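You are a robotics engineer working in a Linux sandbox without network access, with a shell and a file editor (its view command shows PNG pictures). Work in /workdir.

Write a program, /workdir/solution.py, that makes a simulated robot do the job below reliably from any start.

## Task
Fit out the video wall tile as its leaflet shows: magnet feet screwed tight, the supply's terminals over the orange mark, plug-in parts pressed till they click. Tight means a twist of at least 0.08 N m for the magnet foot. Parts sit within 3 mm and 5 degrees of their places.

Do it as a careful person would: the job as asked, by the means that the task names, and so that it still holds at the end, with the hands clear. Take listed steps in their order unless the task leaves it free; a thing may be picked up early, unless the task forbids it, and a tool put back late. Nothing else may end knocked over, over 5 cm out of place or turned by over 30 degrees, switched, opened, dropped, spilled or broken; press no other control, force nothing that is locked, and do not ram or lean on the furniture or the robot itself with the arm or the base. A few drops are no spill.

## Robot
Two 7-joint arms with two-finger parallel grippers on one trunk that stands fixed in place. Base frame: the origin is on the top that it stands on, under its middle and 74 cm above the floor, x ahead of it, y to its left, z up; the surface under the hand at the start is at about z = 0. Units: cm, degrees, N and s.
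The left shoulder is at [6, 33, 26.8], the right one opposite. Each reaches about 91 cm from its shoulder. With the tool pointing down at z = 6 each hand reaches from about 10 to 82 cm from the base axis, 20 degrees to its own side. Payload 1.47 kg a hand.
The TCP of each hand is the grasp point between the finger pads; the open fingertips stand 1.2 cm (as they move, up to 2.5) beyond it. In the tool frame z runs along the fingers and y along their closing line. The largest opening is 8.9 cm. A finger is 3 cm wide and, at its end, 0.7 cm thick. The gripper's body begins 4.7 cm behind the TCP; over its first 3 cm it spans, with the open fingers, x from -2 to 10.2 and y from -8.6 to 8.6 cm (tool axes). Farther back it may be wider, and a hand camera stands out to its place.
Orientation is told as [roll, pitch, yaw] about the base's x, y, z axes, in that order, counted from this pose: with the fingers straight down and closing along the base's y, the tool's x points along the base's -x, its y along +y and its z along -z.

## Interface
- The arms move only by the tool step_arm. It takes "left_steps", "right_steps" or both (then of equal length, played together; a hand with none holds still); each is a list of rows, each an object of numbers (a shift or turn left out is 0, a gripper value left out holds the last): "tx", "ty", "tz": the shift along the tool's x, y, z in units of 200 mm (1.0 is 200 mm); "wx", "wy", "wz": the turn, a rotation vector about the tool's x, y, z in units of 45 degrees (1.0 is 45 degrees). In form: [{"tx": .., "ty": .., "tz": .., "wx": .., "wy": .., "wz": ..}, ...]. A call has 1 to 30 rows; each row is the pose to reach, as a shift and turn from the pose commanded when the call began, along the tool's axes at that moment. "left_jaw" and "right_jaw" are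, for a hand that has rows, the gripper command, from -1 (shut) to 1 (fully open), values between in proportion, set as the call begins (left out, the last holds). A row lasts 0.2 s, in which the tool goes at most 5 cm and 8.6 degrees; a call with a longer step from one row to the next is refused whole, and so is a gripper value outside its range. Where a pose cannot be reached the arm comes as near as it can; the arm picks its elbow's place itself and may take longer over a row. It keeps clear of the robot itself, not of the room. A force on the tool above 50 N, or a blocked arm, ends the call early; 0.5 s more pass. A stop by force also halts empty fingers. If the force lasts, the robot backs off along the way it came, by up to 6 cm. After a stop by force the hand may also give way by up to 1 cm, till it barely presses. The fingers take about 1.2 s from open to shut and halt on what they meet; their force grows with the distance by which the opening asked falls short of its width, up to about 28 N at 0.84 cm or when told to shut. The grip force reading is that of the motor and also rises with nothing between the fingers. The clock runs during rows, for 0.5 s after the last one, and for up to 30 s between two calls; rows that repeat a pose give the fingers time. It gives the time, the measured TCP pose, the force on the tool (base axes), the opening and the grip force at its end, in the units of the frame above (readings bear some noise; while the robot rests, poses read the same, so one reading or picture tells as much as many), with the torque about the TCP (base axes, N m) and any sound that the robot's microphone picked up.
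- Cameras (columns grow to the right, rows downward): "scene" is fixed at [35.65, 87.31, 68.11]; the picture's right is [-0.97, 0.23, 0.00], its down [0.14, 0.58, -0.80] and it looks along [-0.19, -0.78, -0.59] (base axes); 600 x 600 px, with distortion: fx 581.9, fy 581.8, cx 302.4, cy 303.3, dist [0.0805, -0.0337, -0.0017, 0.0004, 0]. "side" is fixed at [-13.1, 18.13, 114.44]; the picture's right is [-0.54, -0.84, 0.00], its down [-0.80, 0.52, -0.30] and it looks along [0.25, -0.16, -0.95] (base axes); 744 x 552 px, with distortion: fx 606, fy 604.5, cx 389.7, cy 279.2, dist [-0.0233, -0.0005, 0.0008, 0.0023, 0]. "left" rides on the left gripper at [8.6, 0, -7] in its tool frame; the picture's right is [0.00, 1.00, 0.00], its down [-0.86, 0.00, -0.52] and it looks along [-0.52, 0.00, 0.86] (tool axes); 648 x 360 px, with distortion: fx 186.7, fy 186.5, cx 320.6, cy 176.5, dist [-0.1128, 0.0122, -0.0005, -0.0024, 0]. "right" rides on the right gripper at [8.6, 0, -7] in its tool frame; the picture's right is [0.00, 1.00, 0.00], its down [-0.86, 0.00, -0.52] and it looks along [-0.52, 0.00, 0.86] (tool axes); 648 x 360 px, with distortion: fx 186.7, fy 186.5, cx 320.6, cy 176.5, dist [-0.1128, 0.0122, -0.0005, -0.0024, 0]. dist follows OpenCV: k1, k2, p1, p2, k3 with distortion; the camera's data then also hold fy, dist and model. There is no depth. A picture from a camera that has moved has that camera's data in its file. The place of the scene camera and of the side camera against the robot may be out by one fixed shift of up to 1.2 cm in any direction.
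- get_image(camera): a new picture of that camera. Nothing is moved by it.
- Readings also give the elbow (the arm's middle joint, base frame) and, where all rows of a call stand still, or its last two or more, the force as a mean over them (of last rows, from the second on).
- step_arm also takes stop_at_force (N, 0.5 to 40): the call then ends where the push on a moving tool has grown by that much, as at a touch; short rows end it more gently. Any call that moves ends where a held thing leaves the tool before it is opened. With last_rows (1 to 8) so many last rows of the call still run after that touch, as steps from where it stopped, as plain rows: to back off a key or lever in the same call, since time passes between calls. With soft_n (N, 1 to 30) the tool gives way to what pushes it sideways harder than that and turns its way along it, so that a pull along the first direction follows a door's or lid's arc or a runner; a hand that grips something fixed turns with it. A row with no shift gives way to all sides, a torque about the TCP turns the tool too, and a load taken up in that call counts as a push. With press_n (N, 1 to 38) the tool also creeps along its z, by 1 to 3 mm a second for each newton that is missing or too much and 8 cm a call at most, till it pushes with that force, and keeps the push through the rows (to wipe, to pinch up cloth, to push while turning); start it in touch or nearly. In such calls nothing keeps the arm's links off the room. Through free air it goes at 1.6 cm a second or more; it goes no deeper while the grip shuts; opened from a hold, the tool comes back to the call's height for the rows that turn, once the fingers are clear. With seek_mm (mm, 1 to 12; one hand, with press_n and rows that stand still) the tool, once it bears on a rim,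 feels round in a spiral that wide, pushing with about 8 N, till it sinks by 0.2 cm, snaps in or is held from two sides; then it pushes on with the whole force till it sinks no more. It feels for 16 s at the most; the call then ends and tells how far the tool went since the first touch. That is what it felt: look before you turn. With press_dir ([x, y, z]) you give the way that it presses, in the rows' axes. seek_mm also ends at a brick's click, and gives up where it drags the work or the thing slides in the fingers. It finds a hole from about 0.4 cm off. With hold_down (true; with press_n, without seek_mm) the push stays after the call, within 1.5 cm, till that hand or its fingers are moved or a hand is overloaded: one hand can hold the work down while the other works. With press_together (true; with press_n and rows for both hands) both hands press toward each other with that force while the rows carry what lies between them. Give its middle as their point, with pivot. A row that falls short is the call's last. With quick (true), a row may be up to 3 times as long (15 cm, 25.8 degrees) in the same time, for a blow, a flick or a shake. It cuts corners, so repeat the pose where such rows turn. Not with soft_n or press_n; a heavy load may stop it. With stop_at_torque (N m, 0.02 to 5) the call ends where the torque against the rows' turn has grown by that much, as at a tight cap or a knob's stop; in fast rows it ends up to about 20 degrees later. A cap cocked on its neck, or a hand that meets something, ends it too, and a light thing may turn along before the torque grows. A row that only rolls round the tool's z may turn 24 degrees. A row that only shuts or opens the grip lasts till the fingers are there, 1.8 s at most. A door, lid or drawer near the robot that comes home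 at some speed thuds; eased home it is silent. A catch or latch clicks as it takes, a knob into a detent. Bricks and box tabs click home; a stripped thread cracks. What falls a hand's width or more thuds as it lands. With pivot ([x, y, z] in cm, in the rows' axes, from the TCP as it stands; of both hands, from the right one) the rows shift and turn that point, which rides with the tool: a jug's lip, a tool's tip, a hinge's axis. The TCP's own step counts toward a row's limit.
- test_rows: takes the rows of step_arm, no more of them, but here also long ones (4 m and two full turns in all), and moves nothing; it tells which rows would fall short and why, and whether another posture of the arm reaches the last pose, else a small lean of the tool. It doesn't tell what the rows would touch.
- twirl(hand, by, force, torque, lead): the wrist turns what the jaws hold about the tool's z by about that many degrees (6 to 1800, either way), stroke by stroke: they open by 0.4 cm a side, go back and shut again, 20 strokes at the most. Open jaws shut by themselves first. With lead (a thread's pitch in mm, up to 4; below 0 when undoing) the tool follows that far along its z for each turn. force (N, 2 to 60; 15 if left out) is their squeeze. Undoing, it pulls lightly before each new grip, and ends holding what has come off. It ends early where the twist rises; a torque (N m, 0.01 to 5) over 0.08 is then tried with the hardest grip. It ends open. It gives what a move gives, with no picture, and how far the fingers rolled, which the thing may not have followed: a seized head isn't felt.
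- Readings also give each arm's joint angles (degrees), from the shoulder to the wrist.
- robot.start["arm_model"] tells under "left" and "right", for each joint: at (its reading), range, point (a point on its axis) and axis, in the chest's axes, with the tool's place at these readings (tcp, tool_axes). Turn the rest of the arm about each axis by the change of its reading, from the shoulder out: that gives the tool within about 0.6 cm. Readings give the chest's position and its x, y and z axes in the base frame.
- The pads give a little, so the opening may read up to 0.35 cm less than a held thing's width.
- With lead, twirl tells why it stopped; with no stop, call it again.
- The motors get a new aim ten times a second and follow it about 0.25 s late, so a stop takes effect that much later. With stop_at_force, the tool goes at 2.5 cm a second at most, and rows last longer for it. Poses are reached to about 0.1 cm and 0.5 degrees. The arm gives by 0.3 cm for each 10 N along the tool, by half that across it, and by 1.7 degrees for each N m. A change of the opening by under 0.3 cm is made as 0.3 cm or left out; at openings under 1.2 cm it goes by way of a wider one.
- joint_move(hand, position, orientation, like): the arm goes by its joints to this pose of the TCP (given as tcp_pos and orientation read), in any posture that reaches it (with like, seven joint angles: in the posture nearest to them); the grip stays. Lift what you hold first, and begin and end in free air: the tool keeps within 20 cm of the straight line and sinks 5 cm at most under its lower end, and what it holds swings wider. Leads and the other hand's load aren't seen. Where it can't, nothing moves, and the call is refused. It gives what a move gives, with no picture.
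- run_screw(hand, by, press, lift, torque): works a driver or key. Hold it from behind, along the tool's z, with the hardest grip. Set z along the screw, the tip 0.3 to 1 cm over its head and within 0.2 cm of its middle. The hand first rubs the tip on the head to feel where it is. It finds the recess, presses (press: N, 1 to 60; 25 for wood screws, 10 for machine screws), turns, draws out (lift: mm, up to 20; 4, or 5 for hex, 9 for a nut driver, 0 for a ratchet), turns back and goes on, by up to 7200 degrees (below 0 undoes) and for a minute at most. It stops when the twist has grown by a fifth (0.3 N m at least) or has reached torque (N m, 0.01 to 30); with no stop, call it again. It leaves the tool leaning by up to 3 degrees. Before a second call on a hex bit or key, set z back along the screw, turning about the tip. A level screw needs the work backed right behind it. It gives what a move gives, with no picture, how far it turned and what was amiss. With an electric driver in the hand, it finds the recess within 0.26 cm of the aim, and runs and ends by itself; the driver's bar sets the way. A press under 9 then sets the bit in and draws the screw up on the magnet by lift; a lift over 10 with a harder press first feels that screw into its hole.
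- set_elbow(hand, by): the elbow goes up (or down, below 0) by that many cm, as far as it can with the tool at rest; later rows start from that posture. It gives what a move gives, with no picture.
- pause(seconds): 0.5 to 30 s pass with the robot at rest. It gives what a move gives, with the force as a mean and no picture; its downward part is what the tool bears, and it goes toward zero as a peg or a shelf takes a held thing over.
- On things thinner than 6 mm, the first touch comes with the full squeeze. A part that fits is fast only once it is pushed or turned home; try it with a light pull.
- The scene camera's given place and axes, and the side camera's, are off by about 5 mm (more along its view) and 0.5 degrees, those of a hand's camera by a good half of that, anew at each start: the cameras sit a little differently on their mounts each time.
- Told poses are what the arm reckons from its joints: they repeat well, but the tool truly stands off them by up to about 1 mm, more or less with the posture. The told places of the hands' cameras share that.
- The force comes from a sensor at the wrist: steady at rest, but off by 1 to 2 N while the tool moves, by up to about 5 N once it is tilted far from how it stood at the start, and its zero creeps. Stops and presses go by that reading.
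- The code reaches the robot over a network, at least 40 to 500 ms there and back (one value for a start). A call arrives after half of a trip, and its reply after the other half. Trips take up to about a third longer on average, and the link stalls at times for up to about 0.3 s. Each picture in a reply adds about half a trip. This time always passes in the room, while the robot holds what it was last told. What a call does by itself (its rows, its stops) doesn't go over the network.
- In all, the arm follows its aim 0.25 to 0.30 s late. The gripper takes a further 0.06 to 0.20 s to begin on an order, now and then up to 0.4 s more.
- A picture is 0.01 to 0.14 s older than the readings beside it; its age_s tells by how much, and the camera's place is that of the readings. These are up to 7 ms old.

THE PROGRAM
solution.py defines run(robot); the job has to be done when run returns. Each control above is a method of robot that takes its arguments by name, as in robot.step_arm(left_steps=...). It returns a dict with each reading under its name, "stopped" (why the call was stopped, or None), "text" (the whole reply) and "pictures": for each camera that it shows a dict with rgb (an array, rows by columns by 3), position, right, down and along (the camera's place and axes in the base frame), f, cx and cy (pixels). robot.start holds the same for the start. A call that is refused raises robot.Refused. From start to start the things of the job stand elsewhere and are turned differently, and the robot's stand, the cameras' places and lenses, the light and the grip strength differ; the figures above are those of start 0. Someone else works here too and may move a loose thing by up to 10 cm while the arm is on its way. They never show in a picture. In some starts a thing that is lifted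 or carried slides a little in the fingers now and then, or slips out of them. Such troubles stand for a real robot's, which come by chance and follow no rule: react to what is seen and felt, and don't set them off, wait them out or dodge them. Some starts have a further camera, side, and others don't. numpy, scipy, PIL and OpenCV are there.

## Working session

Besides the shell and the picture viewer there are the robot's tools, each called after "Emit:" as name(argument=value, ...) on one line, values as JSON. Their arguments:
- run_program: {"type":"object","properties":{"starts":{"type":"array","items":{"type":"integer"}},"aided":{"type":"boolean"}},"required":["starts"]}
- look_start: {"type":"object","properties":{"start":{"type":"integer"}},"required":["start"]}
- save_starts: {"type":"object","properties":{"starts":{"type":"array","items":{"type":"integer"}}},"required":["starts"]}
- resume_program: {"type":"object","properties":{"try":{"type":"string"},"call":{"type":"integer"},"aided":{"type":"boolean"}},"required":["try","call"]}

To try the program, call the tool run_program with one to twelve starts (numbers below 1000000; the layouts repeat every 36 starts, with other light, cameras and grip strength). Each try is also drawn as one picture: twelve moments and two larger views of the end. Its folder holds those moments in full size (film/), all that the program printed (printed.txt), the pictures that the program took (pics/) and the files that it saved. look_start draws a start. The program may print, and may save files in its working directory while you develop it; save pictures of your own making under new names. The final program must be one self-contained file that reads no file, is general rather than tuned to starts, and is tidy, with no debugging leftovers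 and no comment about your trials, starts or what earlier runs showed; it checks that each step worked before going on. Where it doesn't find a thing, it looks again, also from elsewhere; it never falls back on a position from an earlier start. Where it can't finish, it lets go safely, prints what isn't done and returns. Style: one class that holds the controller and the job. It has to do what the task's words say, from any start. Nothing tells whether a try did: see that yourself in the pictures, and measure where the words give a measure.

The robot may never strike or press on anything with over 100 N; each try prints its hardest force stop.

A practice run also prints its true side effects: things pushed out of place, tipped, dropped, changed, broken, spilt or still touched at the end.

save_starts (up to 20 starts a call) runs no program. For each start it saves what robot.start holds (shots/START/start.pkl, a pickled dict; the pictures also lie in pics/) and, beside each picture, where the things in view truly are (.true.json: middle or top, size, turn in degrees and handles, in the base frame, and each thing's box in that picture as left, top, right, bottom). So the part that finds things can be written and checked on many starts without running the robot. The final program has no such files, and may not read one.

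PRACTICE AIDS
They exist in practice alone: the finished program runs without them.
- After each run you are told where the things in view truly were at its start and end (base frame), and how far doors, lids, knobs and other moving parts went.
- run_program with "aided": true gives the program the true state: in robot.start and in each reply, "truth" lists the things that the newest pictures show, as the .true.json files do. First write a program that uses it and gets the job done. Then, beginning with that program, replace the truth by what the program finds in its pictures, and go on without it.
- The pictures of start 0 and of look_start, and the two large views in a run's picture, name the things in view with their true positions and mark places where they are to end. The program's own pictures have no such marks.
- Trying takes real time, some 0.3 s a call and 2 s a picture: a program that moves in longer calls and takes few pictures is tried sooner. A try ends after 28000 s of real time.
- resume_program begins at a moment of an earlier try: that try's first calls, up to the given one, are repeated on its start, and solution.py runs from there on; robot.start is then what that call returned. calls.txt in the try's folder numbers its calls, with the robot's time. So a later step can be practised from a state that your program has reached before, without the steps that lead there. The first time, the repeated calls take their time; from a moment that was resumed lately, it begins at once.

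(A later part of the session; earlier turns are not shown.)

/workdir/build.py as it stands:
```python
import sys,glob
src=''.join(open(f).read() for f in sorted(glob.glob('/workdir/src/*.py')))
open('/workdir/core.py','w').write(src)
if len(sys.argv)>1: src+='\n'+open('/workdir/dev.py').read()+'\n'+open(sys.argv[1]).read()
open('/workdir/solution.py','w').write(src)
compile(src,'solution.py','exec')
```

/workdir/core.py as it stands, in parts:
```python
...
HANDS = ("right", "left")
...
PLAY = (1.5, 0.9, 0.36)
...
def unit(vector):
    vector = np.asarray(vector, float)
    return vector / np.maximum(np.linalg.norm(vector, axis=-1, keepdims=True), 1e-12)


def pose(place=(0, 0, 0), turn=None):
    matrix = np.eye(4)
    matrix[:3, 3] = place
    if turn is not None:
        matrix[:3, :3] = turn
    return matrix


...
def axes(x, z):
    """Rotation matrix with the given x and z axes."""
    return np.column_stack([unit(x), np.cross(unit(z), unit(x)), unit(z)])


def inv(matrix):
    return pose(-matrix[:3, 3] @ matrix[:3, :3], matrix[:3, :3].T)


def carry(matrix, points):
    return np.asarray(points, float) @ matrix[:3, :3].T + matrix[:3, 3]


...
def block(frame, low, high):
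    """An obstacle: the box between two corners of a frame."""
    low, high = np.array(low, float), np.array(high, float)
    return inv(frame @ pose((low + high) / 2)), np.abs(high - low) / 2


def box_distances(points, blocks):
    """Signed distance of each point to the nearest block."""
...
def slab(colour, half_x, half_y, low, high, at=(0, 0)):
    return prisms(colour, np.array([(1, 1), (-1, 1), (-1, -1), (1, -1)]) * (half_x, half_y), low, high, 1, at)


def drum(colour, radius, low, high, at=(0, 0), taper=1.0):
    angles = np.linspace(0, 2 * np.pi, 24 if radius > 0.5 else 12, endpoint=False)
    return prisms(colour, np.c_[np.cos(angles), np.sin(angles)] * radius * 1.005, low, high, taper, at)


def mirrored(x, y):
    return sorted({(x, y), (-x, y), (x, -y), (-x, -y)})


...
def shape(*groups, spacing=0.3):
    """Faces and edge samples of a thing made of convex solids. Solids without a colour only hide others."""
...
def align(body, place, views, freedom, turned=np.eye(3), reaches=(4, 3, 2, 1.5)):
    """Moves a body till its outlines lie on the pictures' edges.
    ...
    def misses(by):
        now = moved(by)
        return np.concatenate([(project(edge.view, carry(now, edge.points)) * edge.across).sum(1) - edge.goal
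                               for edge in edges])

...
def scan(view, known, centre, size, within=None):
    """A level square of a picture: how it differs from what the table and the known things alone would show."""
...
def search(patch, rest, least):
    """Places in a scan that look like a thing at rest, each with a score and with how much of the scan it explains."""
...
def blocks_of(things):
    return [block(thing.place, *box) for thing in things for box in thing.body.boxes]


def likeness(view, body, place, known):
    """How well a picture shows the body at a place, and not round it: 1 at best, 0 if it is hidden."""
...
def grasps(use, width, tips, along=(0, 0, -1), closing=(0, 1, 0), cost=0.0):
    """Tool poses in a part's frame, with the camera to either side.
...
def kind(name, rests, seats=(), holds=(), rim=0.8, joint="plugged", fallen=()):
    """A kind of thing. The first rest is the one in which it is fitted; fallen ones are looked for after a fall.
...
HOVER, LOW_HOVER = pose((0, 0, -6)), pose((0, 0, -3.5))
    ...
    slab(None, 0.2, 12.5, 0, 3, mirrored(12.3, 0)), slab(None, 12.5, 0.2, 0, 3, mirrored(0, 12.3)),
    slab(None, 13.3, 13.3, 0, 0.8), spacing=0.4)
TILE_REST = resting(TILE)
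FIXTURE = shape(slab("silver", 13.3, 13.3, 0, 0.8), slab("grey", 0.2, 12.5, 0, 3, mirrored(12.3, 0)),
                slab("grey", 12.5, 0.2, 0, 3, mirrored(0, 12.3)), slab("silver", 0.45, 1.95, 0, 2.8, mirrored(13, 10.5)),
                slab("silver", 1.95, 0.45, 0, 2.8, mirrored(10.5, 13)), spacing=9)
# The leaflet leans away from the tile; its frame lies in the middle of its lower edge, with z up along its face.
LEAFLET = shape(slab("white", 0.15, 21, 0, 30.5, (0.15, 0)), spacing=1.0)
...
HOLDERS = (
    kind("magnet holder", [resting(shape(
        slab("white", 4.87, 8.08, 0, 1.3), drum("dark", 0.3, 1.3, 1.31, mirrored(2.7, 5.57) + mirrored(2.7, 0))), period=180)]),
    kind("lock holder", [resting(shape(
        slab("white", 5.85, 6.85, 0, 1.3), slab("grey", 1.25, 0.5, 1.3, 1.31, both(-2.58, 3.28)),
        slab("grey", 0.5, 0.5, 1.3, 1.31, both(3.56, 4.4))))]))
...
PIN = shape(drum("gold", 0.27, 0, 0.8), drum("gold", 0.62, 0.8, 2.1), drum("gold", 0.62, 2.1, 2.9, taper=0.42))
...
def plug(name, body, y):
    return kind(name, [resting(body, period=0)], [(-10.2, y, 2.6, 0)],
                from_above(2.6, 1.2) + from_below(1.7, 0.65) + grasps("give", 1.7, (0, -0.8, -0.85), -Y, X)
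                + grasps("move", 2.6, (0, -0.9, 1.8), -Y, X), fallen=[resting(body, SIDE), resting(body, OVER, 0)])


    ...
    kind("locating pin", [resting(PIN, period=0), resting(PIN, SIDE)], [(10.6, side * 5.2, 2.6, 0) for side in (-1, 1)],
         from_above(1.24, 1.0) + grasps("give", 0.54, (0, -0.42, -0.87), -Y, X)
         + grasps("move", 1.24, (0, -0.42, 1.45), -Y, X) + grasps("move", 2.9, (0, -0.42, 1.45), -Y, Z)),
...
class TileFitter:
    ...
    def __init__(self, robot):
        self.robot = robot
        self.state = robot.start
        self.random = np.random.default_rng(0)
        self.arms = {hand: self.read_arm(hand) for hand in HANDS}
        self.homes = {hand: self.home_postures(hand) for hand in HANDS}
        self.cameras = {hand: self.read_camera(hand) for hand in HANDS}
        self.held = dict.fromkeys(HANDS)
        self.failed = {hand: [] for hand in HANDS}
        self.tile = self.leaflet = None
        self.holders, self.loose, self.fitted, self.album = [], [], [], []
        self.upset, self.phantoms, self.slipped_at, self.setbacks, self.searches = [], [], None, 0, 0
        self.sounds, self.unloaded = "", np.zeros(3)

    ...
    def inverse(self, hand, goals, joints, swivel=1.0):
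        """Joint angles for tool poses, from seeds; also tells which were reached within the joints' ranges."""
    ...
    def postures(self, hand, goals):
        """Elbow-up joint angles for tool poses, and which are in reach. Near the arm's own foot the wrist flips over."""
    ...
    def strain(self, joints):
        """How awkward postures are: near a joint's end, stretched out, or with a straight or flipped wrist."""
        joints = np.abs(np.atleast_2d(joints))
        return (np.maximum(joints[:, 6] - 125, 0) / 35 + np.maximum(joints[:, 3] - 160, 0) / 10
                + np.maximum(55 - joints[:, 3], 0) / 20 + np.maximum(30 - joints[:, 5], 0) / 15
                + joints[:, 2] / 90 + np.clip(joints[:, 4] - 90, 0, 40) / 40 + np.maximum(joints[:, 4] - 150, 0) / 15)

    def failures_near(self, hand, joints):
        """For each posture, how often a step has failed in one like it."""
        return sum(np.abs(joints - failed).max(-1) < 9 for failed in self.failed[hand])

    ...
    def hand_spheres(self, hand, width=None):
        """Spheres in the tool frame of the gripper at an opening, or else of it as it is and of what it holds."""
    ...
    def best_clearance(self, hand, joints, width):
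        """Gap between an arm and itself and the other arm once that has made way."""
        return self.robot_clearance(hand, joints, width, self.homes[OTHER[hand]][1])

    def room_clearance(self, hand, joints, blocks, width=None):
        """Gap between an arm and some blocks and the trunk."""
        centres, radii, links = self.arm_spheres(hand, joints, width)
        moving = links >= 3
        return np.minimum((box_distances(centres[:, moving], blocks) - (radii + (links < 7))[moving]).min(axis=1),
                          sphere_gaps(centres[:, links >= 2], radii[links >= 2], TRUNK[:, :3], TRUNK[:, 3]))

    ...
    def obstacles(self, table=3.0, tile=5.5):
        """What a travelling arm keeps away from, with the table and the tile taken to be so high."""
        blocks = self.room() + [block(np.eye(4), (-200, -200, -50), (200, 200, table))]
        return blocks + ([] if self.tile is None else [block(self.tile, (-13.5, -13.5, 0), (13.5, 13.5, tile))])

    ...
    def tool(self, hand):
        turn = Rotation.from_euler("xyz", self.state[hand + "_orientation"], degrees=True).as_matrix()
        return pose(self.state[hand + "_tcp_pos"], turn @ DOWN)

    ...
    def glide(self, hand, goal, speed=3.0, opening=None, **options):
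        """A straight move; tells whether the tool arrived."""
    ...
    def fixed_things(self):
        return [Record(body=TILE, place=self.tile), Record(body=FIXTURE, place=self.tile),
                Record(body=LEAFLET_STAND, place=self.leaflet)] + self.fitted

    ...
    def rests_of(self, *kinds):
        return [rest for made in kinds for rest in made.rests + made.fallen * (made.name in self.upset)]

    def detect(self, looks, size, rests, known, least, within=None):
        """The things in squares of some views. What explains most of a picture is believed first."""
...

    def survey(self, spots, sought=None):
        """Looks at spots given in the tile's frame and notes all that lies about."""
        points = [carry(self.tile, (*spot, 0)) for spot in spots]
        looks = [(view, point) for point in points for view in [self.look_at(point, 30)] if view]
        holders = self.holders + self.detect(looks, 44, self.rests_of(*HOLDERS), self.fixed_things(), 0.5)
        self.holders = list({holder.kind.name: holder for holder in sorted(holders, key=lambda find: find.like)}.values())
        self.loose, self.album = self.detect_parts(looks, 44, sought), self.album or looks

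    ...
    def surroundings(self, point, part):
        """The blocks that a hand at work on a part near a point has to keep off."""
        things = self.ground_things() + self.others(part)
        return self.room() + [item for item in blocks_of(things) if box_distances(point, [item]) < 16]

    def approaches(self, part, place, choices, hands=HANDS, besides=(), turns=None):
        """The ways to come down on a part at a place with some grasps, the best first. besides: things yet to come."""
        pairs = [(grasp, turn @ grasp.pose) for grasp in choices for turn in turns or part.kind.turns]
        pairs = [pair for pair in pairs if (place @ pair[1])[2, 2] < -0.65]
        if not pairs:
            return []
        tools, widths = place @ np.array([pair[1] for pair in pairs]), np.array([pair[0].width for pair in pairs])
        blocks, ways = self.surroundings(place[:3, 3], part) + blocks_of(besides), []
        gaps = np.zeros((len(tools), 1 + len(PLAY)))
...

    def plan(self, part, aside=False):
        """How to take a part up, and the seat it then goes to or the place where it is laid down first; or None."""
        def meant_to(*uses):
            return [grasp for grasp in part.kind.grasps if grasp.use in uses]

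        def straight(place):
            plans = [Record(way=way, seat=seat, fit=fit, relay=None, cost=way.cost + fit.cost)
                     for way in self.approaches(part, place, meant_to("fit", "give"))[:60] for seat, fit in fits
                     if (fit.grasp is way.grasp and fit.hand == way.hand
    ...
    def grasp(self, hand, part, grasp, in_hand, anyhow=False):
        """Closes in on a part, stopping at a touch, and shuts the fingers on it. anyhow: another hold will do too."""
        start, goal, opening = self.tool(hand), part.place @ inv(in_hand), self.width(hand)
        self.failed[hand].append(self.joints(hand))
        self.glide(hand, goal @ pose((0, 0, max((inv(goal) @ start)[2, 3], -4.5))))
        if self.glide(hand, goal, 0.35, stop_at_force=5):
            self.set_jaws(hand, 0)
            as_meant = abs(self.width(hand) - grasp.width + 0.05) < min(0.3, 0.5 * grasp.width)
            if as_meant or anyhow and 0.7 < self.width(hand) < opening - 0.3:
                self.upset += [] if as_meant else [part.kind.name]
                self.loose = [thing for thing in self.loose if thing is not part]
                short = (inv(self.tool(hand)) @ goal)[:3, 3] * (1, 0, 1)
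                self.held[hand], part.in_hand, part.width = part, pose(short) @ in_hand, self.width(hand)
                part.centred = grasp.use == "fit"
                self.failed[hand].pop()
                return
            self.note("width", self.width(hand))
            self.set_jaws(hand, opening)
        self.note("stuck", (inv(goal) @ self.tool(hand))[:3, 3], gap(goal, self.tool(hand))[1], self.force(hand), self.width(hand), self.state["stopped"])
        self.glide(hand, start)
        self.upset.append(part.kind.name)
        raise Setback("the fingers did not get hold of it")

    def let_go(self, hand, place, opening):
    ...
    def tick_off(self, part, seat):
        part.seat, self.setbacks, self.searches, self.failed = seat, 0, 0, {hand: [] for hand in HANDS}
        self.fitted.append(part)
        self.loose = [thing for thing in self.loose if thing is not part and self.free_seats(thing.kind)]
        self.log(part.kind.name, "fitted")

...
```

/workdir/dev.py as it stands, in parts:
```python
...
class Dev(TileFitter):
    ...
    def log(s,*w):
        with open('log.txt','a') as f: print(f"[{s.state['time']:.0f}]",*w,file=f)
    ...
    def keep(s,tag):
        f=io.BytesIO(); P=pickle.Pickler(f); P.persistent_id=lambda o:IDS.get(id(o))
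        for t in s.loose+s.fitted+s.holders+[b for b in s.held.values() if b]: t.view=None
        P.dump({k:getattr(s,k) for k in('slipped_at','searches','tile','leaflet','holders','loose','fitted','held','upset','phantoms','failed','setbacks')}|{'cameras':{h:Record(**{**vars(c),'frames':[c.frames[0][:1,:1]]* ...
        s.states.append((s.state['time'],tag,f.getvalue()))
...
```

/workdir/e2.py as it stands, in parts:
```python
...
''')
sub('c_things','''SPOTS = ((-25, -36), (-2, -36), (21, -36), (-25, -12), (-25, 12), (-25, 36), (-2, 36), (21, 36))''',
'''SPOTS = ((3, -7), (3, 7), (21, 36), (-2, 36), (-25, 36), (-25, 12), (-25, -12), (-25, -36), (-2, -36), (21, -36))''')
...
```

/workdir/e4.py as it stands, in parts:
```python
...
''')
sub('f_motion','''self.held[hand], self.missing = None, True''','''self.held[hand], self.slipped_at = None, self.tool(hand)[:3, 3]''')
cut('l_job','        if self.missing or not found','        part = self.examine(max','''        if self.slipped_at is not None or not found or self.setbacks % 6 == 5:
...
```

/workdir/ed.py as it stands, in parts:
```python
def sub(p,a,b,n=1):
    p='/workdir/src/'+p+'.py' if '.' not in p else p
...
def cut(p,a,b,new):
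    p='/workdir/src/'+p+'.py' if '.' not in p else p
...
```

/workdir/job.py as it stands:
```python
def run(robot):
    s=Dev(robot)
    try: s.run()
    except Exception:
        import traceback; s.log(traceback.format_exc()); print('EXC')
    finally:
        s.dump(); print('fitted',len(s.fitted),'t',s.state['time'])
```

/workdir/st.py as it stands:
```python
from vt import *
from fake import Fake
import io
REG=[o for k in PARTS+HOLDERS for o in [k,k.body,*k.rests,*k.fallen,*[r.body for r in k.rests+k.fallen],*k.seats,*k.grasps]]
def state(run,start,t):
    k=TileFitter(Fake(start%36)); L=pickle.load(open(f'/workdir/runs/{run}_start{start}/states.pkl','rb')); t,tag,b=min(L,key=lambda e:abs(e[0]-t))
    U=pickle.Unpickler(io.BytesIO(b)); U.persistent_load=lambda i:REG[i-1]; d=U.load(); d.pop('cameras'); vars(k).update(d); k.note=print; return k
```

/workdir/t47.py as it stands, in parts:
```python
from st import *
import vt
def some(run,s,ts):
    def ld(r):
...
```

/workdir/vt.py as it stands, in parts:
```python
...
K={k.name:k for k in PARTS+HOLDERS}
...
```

View /workdir/v/a.png

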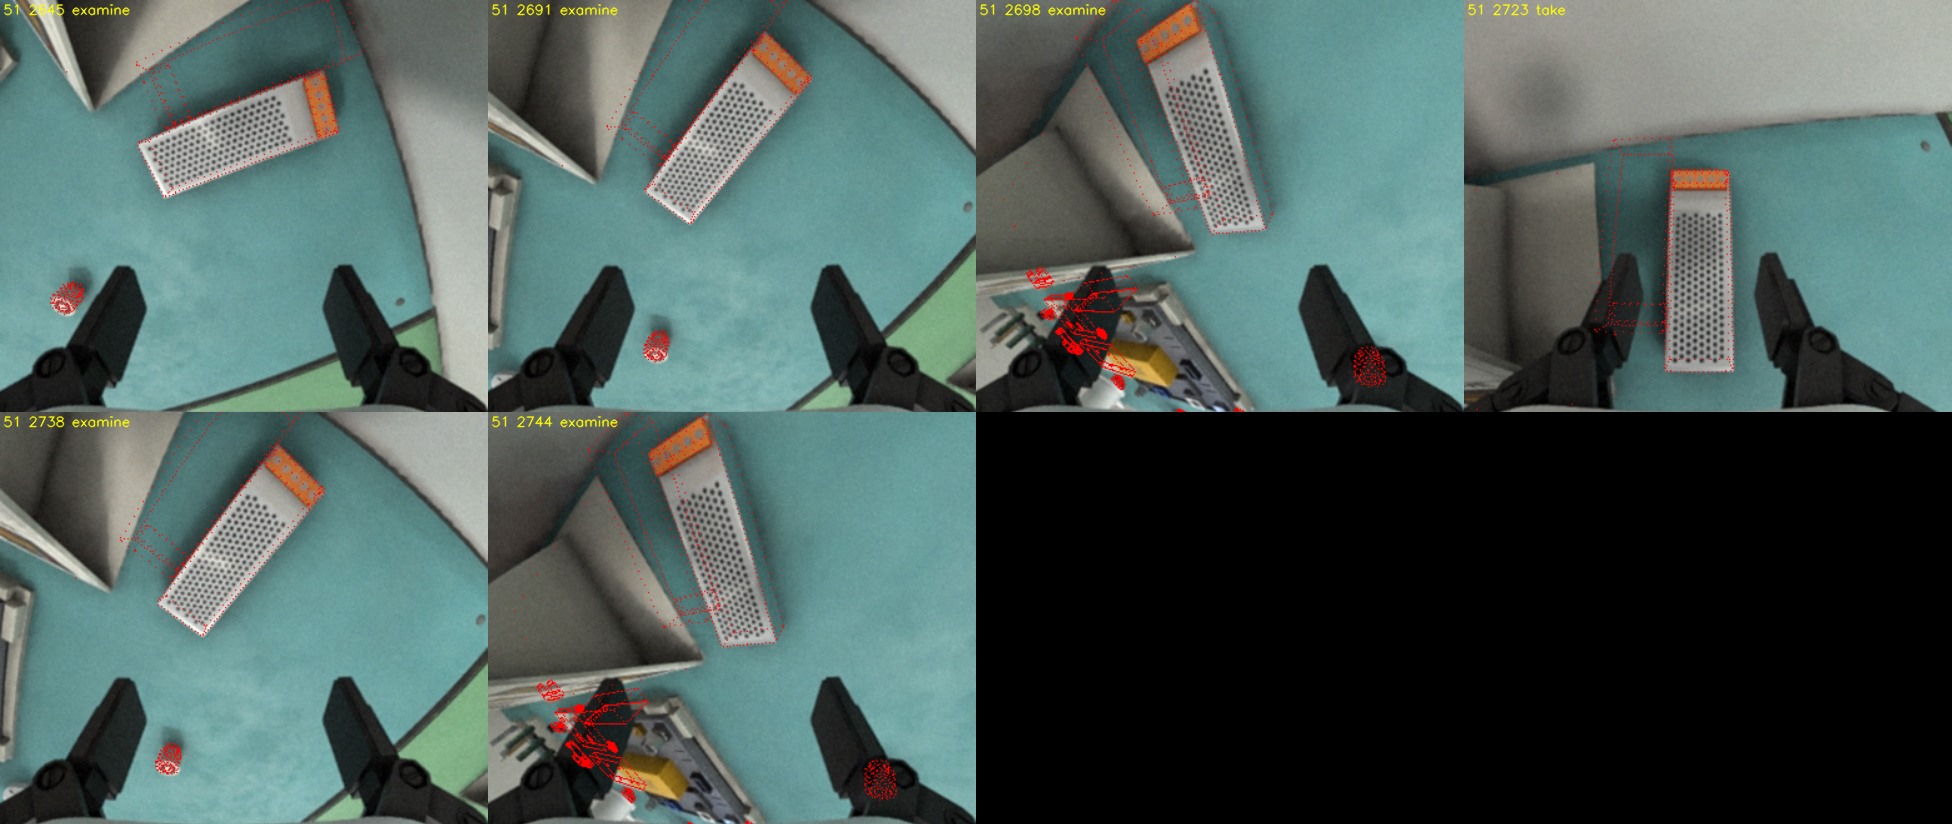

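```bash
cd /workdir && export OMP_NUM_THREADS=1 OPENBLAS_NUM_THREADS=1; cat ed.py; cat > p3.py <<'E'
from ed import *
sub('c_things',"slab(None, 13.3, 13.3, 0, 0.8), spacing=0.4)","slab(None, 13.75, 13.75, 0, 1), spacing=0.4)")
cut('c_things','FIXTURE = shape(','# The leaflet leans','''FIXTURE = shape(slab("silver", 13.75, 13.75, 0, 1), slab("grey", 0.2, 12.55, 0, 3, mirrored(12.35, 0)),
                slab("grey", 12.55, 0.2, 0, 3, mirrored(0, 12.35)), slab("silver", 0.55, 2, 0, 2.2, mirrored(13.2, 10.5)),
                slab("silver", 2, 0.55, 0, 2.2, mirrored(10.5, 13.2)), spacing=9)
''')
sub('f_motion',"block(self.tile, (-13.5, -13.5, 0), (13.5, 13.5, tile))","block(self.tile, (-13.8, -13.8, 0), (13.8, 13.8, tile))")
cut('h_find','''        holders = self.holders + self.detect(looks''','''        self.loose, self.album = self.detect_parts''','''        self.find_holders(looks)
''')
sub('h_find','''    def survey(self''','''    def find_holders(self, looks):
        """Takes the best match for each holder; one found earlier stays unless the new match is nearly as good."""
        known = self.fixed_things()
        finds = [find for view, centre in looks for patch in [scan(view, known, centre, 44, self.on_bench)]
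                 for rest in self.rests_of(*HOLDERS) for find in search(patch, rest, 0.6)]
        for find in finds:
            find.place, support = align(find.body, find.place, [find.view], (1, 1, 0, 0, 0, 8), reaches=(8, 5, 3, 2, 1.5))
            find.like = support + likeness(find.view, find.body, find.place, known)
        ranked = sorted(self.holders + finds, key=lambda find: find.like - 0.2 * any(find is old for old in self.holders))
        self.holders = list({holder.kind.name: holder for holder in ranked if holder.like > 1.2}.values())

    def survey(self''')
cut('i_plan','    def approaches(self','    def plan(self','''    def hand_gaps(self, tools, openings, blocks):
        """Gaps between the empty hand, at some poses and openings, and some blocks or the table."""
        gaps = np.zeros(len(tools))
        for opening in set(openings):
            balls, chosen = self.hand_spheres(None, opening), openings == opening
            centres = balls[:, :3] @ tools[chosen, :3, :3].transpose(0, 2, 1) + tools[chosen, None, :3, 3]
            room = np.minimum(box_distances(centres, blocks), centres[..., 2] + 0.7) - balls[:, 3]
            gaps[chosen] = np.where((centres[..., 2] - balls[:, 3]).min(1) > 0, room.min(1), -1)
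        return gaps

    def approaches(self, part, place, choices, hands=HANDS, besides=(), turns=None):
        """The ways to come down on a part at a place with some grasps, the best first. besides: things yet to come."""
        pairs = [(grasp, turn @ grasp.pose) for grasp in choices for turn in turns or part.kind.turns]
        pairs = [pair for pair in pairs if (place @ pair[1])[2, 2] < -0.65]
        if not pairs:
            return []
        tools, widths = place @ np.array([pair[1] for pair in pairs]), np.array([pair[0].width for pair in pairs])
        blocks, ways = self.surroundings(place[:3, 3], part) + blocks_of(besides), []
        tall = [item for item in self.room() if box_distances(place[:3, 3], [item]) < 20]
        shut = self.hand_gaps(tools, widths, blocks)
        worth = np.array([np.minimum.reduce(
            [shut, np.full(len(tools), 0.3 * play), self.hand_gaps(tools, widths + play, blocks)]
            + [self.hand_gaps(tools @ pose((0, 0, -up)), widths + play, tall) for up in (2, 4, 6) if tall]) for play in PLAY])
        free = np.flatnonzero(worth.max(0) > -0.02)
        missed = sum((np.linalg.norm(tools[free, :3, 3] - tool[:3, 3], axis=1) < 0.6)
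                     & (np.abs(tools[free, :3, 1] @ tool[:3, 1]) > 0.95) for tool in self.misses)
        for hand in hands if len(free) else ():
            low, reached = self.postures(hand, tools[free])
            high, also = self.inverse(hand, tools[free] @ HOVER, low)
            own, room = np.min([(self.best_clearance(hand, joints, 4), self.room_clearance(hand, joints, self.room(), 4))
                                for joints in (low, high)], axis=0)
            cost = (np.maximum(self.strain(low), self.strain(high)) + np.maximum(2.5 - room, 0)
                    + (1 + 0.3 * self.setbacks) * np.maximum(2 - own, 0) ** 2
                    + 6 * (0.45 - worth[:, free].max(0)) + np.degrees(np.arccos(-tools[free, 2, 2].clip(-1, 1))) / 15
                    + 4 * self.failures_near(hand, high) + 3 * missed)
            for row in np.flatnonzero(reached & also & (room > 0.3) & (own > -0.6) & (np.abs(high - low).max(1) < 35)):
                grasp, turned = pairs[free[row]]
                ways.append(Record(hand=hand, grasp=grasp, pose=turned, joints=high[row], cost=cost[row] + grasp.cost,
                                   opening=grasp.width + PLAY[worth[:, free[row]].argmax()]))
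        return sorted(ways, key=lambda way: way.cost)

''')
sub('e_class',"self.upset, self.phantoms, self.slipped_at, self.setbacks, self.searches = [], [], None, 0, 0","self.upset, self.phantoms, self.misses = [], [], []\n        self.slipped_at, self.setbacks, self.searches = None, 0, 0")
sub('l_job',"        self.fitted.append(part)\n","        self.fitted, self.misses = self.fitted + [part], []\n")
sub('j_hand',"""        self.glide(hand, start)
        self.upset.append(part.kind.name)
""","""        self.glide(hand, start)
        self.upset.append(part.kind.name)
        self.misses.append(goal)
""")
E
python3 p3.py; sed -i "s/'phantoms','failed'/'phantoms','misses','failed'/" dev.py
cat > t54.py <<'E'
from t47 import *
import vt,collections
M={'plain':PIN}
for col in('dark','black'): M[col]=shape(drum("gold", 0.27, 0, 0.8),drum(col,0.62,0.8,0.81), drum("gold", 0.62, 0.81, 2.1), drum("gold", 0.62, 2.1, 2.9, taper=0.42))
R=collections.defaultdict(list); rest=K['locating pin'].rests[1]
for run,s in[('043',x) for x in(38,45,51,63,81,99)]+[('044',51),('044',63),('035',42),('035',73),('035',81)]:
    ts=[float(l[1:].split(']')[0]) for l in open(f'runs/{run}_start{s}/log.txt') if ' take ' in l and ' give 0.54 ' in l]
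    for v in some(run,s,[(t-1.6,t+.6) for t in ts]):
        if v.tag!='take': continue
        T=[np.array(t['centre']) for t in v.truth if t['name']=='locating pin']; 
        if not T: continue
        c=min(T,key=lambda c:np.linalg.norm((c-v.tool[:3,3])[:2])); side=np.sign(carry(inv(v.tool),c)[0]); ax=v.tool[:3,0]*side; ax[2]=0; ax=unit(ax)
        if c[2]>.8: continue
        P=pose((*c[:2],.62),axes(np.cross((0,0,1),ax),ax))@pose((0,0,-1.45))
        R[(s,v.hand[0],int(side))].append([(inv(P)@align(b,P,[v],(.3,.3,0,0,0,4))[0])[2,3] for b in M.values()])
for k in R: print(k,len(R[k]),np.mean(R[k],0),np.std(R[k],0)[:1])
E
python3 t54.py
```

```text
def sub(p,a,b,n=1):
    p='/workdir/src/'+p+'.py' if '.' not in p else p
    s=open(p).read(); assert s.count(a)>=1,(p,a); open(p,'w').write(s.replace(a,b) if n==0 else s.replace(a,b,n))
def cut(p,a,b,new):
    p='/workdir/src/'+p+'.py' if '.' not in p else p
    s=open(p).read(); i=s.index(a); j=s.index(b,i) if b else len(s); open(p,'w').write(s[:i]+new+s[j:])
(38, 'l', -1) 2 [0.13 0.13 0.1 ] [0.01]
(38, 'r', -1) 1 [0.1  0.03 0.02] [0.]
(38, 'r', 1) 1 [0.05 0.04 0.04] [0.]
(38, 'l', 1) 1 [-0.05 -0.04 -0.04] [0.]
(45, 'l', -1) 4 [0.15 0.13 0.12] [0.02]
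(45, 'r', 1) 1 [-0.05 -0.05 -0.05] [0.]
(51, 'r', -1) 3 [0.12 0.15 0.13] [0.02]
(51, 'r', 1) 1 [0.03 0.03 0.03] [0.]
(51, 'l', -1) 1 [0.16 0.19 0.18] [0.]
(51, 'l', 1) 1 [-0.11 -0.11 -0.11] [0.]
(63, 'l', -1) 6 [0.25 0.19 0.19] [0.08]
(63, 'l', 1) 5 [-0.2 -0.2 -0.2] [0.03]
(63, 'r', -1) 3 [0.08 0.09 0.07] [0.01]
(63, 'r', 1) 1 [0.03 0.03 0.03] [0.]
(81, 'l', -1) 5 [0.11 0.06 0.04] [0.03]
(99, 'l', 1) 1 [0.02 0.01 0.01] [0.]
(42, 'l', 1) 2 [0.01 0.01 0.01] [0.03]
(73, 'l', 1) 1 [-0.02 -0.02 -0.02] [0.]
(73, 'l', -1) 1 [0.11 0.15 0.15] [0.]
```

```bash
cd /workdir && export OMP_NUM_THREADS=1 OPENBLAS_NUM_THREADS=1; python3 - <<'E'
from ed import *
sub('c_things','grasps("give", 0.54, (0, -0.42, -0.87), -Y, X)','grasps("give", 0.54, (0, -0.42, -1), -Y, X)')
sub('c_things','grasps("give", 1.7, (0, -0.8, -0.85), -Y, X)','grasps("give", 1.7, (0, -0.8, -0.98), -Y, X)')
E
cat t18.py | head -60; cat fake.py | head -40
```

```text
"""kinematic rehearsal of the whole job on true layouts"""
from vt import *
from world import *
import world as W
from multiprocessing import Pool
class Reh(TileFitter):
    def log(s,*w): 
        if 'fitted' not in str(w[-1]): s.out.append(' '.join(map(str,w)))
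    def note(s,*w):
        if w[0]=='tight': s.out.append(f'tight {w[1]:.1f} {w[2]:.1f}')
        if w[0]=='no travel' and 0: s.out.append(f'NT {w[1][0]} {s.joints(w[1]).round().astype(int)}>{w[3].round().astype(int)}')
    def see(s,h): return s.viewpoint(h,s.joints(h),s.joints(OTHER[h]))
    def set_jaws(s,h,o): s.robot.st[h+'_width']=o; s.state=s.robot.st
    def can_glide(s,*a): return True
    def glide(s,h,T,*a,**k): s.state=s.robot.setq(h,s.inverse(h,T,[s.joints(h)])[0][0]); return True
    def call(s,name,**a):
        if s.held[a['hand']]: s.zs.append(carry(s.tool(a['hand'])@s.held[a['hand']].in_hand,s.held[a['hand']].body.corners)[:,2].min())
        s.state=getattr(s.robot,name)(**a); return s.state
    def survey(s,spots,sought=None):
        if sought: raise Setback('lost')
        n=sum(bool(s.look_at(carry(s.tile,(*p,0)),30)) for p in spots)
        if n<len(spots): s.out.append(f'survey {n}')
    def examine(s,t):
        a=s.look_at(middle(t),19) or s.look_at(middle(t),28)
        if not a: t.like-=.3; raise Setback('no view')
        b=s.look_at(middle(t),17,[a.hand],[a]) or s.look_at(middle(t),20,unlike=[a])
        if not b or np.degrees(np.arccos(unit(a.camera[:3,3]-middle(t))@unit(b.camera[:3,3]-middle(t))))<15: s.out.append(f'poor views {t.kind.name}')
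        t.like=.75-.02*s.setbacks; return t
    def take(s,p,w,a):
        s.set_jaws(w.hand,p.kind and w.opening); s.reach(w,p.place); s.set_jaws(w.hand,w.grasp.width); s.n+=1
        if w.cost>6: s.out.append(f'{p.kind.name} take {w.cost:.1f}')
        s.held[w.hand]=p; p.in_hand=inv(w.pose); p.width=w.grasp.width; s.loose=[x for x in s.loose if x is not p]; s.lift(w.hand)
    def let_go(s,h,P,o): p=s.held[h]; p.place=P; p.like=2; s.loose.append(p); s.held[h]=None; s.set_jaws(h,o); s.glide(h,s.tool(h)@HOVER)
    def put_down(s,h,first=()):
        p=s.held[h]; super().put_down(h,first); p.place=pose((0,0,.5))@p.place; p.tilted=False
    def hand_over(s,g,fit):
        p,t=s.held[g],OTHER[g]; s.set_jaws(t,fit.grasp.width+1.5)
        for o in s.meeting(g,fit):
            if s.go(g,o.giving,o.give) and s.travel(t,o.taking,o.give@o.take@STAND_OFF[0]): break
        else: raise Setback('no meet')
        s.glide(t,o.give@o.take); s.set_jaws(t,fit.grasp.width); s.held[t]=Record(**{**vars(p),'rest':p.kind.rests[0],'body':p.kind.body,'in_hand':inv(o.take)@p.in_hand,'width':fit.grasp.width}); s.held[g]=None; s.glide(g,s.tool(g)@pose((0,0,-9)))
    def install(s,h,seat):
        p,w=s.held[h],s.ways_down(h,s.tile@seat)
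        if not w: raise Setback('cannot be fitted as held')
        if w[0].cost>4.5: s.out.append(f'{p.kind.name} fit {w[0].cost:.1f}')
        s.reach(w[0],s.tile@seat); s.held[h]=None; p.place=s.tile@seat; s.tick_off(p,seat)
    def find_tile(s): pass
    def shove(s,p):
        o=s.shoves(p); s.out.append(f'SHOVE {p.kind.name} {o and o[0].shift.round()}')
        if not o: raise Setback('no shove')
        s.reach(o[0].way,o[0].place); p.place=pose(o[0].shift)@p.place
    def lift(s,h): s.glide(h,s.tool(h)@LOW_HOVER)
def one(a):
    n,flip=a; k=world(n,flip); k.__class__=Reh; k.out=[]; k.zs=[]; k.n=0; t0=time.time(); N=len(k.loose)
    for kd in PARTS: 
        m=sum(p.kind is kd for p in k.loose)
        if m<len(kd.seats): k.fitted+=[Record(body=kd.body,place=k.tile@st,seat=st) for st in kd.seats[m:]]
    k.run()
    from collections import Counter
    return f"{n}/{flip} {time.time()-t0:.0f}s picks {k.n}/{N} hops {k.robot.n} z {np.percentile(k.zs,[0,25,50,75,90,100]).round(1)} "+'; '.join(f'{a}'+(f' x{c}' if c>1 else '') for a,c in Counter(k.out).items() if a!='the tile is fitted out')
"""kinematic stand-in for the robot, to test planning offline"""
import pickle,copy,numpy as np
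from core import *
class Fake:
    class Refused(Exception): pass
    def __init__(s,n):
        s.start=pickle.load(open(f'/workdir/shots/{n}/start.pkl','rb')); s.st=dict(s.start); s.k=TileFitter(s); s.n=0
    def setq(s,h,q):
        T=s.k.forward(h,q)[0]; s.st=dict(s.st); s.st[h+'_joint angles']=list(q); s.st[h+'_tcp_pos']=list(T[:3,3]); s.st[h+'_orientation']=list(Rotation.from_matrix(T[:3,:3]@DOWN).as_euler('xyz',degrees=True)); s.st['stopped']=None; s.st['time']+=2; return s.st
    def joint_move(s,hand,position,orientation,like): s.n+=1; return s.setq(hand,s.k.inverse(hand,pose(position,Rotation.from_euler('xyz',orientation,degrees=True).as_matrix()@DOWN),[like])[0][0])
    def pause(s,seconds): return s.st
    def get_image(s,camera): return dict(pictures=s.start['pictures'])
```

```bash
cd /workdir && export OMP_NUM_THREADS=1 OPENBLAS_NUM_THREADS=1; time timeout 570 python3 t18.py "[(s,0) for s in (15,2,27,9,21,30,6,12)]" | sed 's/ z \[[^]]*\]//' | cut -c1-330
```

```text
15/0 52s picks 17/15 hops 320 power supply take 10.3
2/0 32s picks 18/15 hops 326 
27/0 66s picks 17/15 hops 303 magnet foot take 6.7; locating pin take 7.3
9/0 43s picks 17/15 hops 306 power supply fit 4.9
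21/0 53s picks 19/15 hops 301 
30/0 42s picks 18/15 hops 321 poor views locating pin
6/0 24s picks 17/15 hops 301 
12/0 25s picks 18/15 hops 324 magnet foot: the fingers had no room to take it; poor views power inlet
real	2m55.682s
user	5m16.452s
sys	0m18.867s
```

```bash
cd /workdir && python3 build.py job.py && python3 -c "import ast;ast.parse(open('solution.py').read())" && grep -c "misses" solution.py && ls runs | tail -2
```

```text
8
044_start51
044_start63
```

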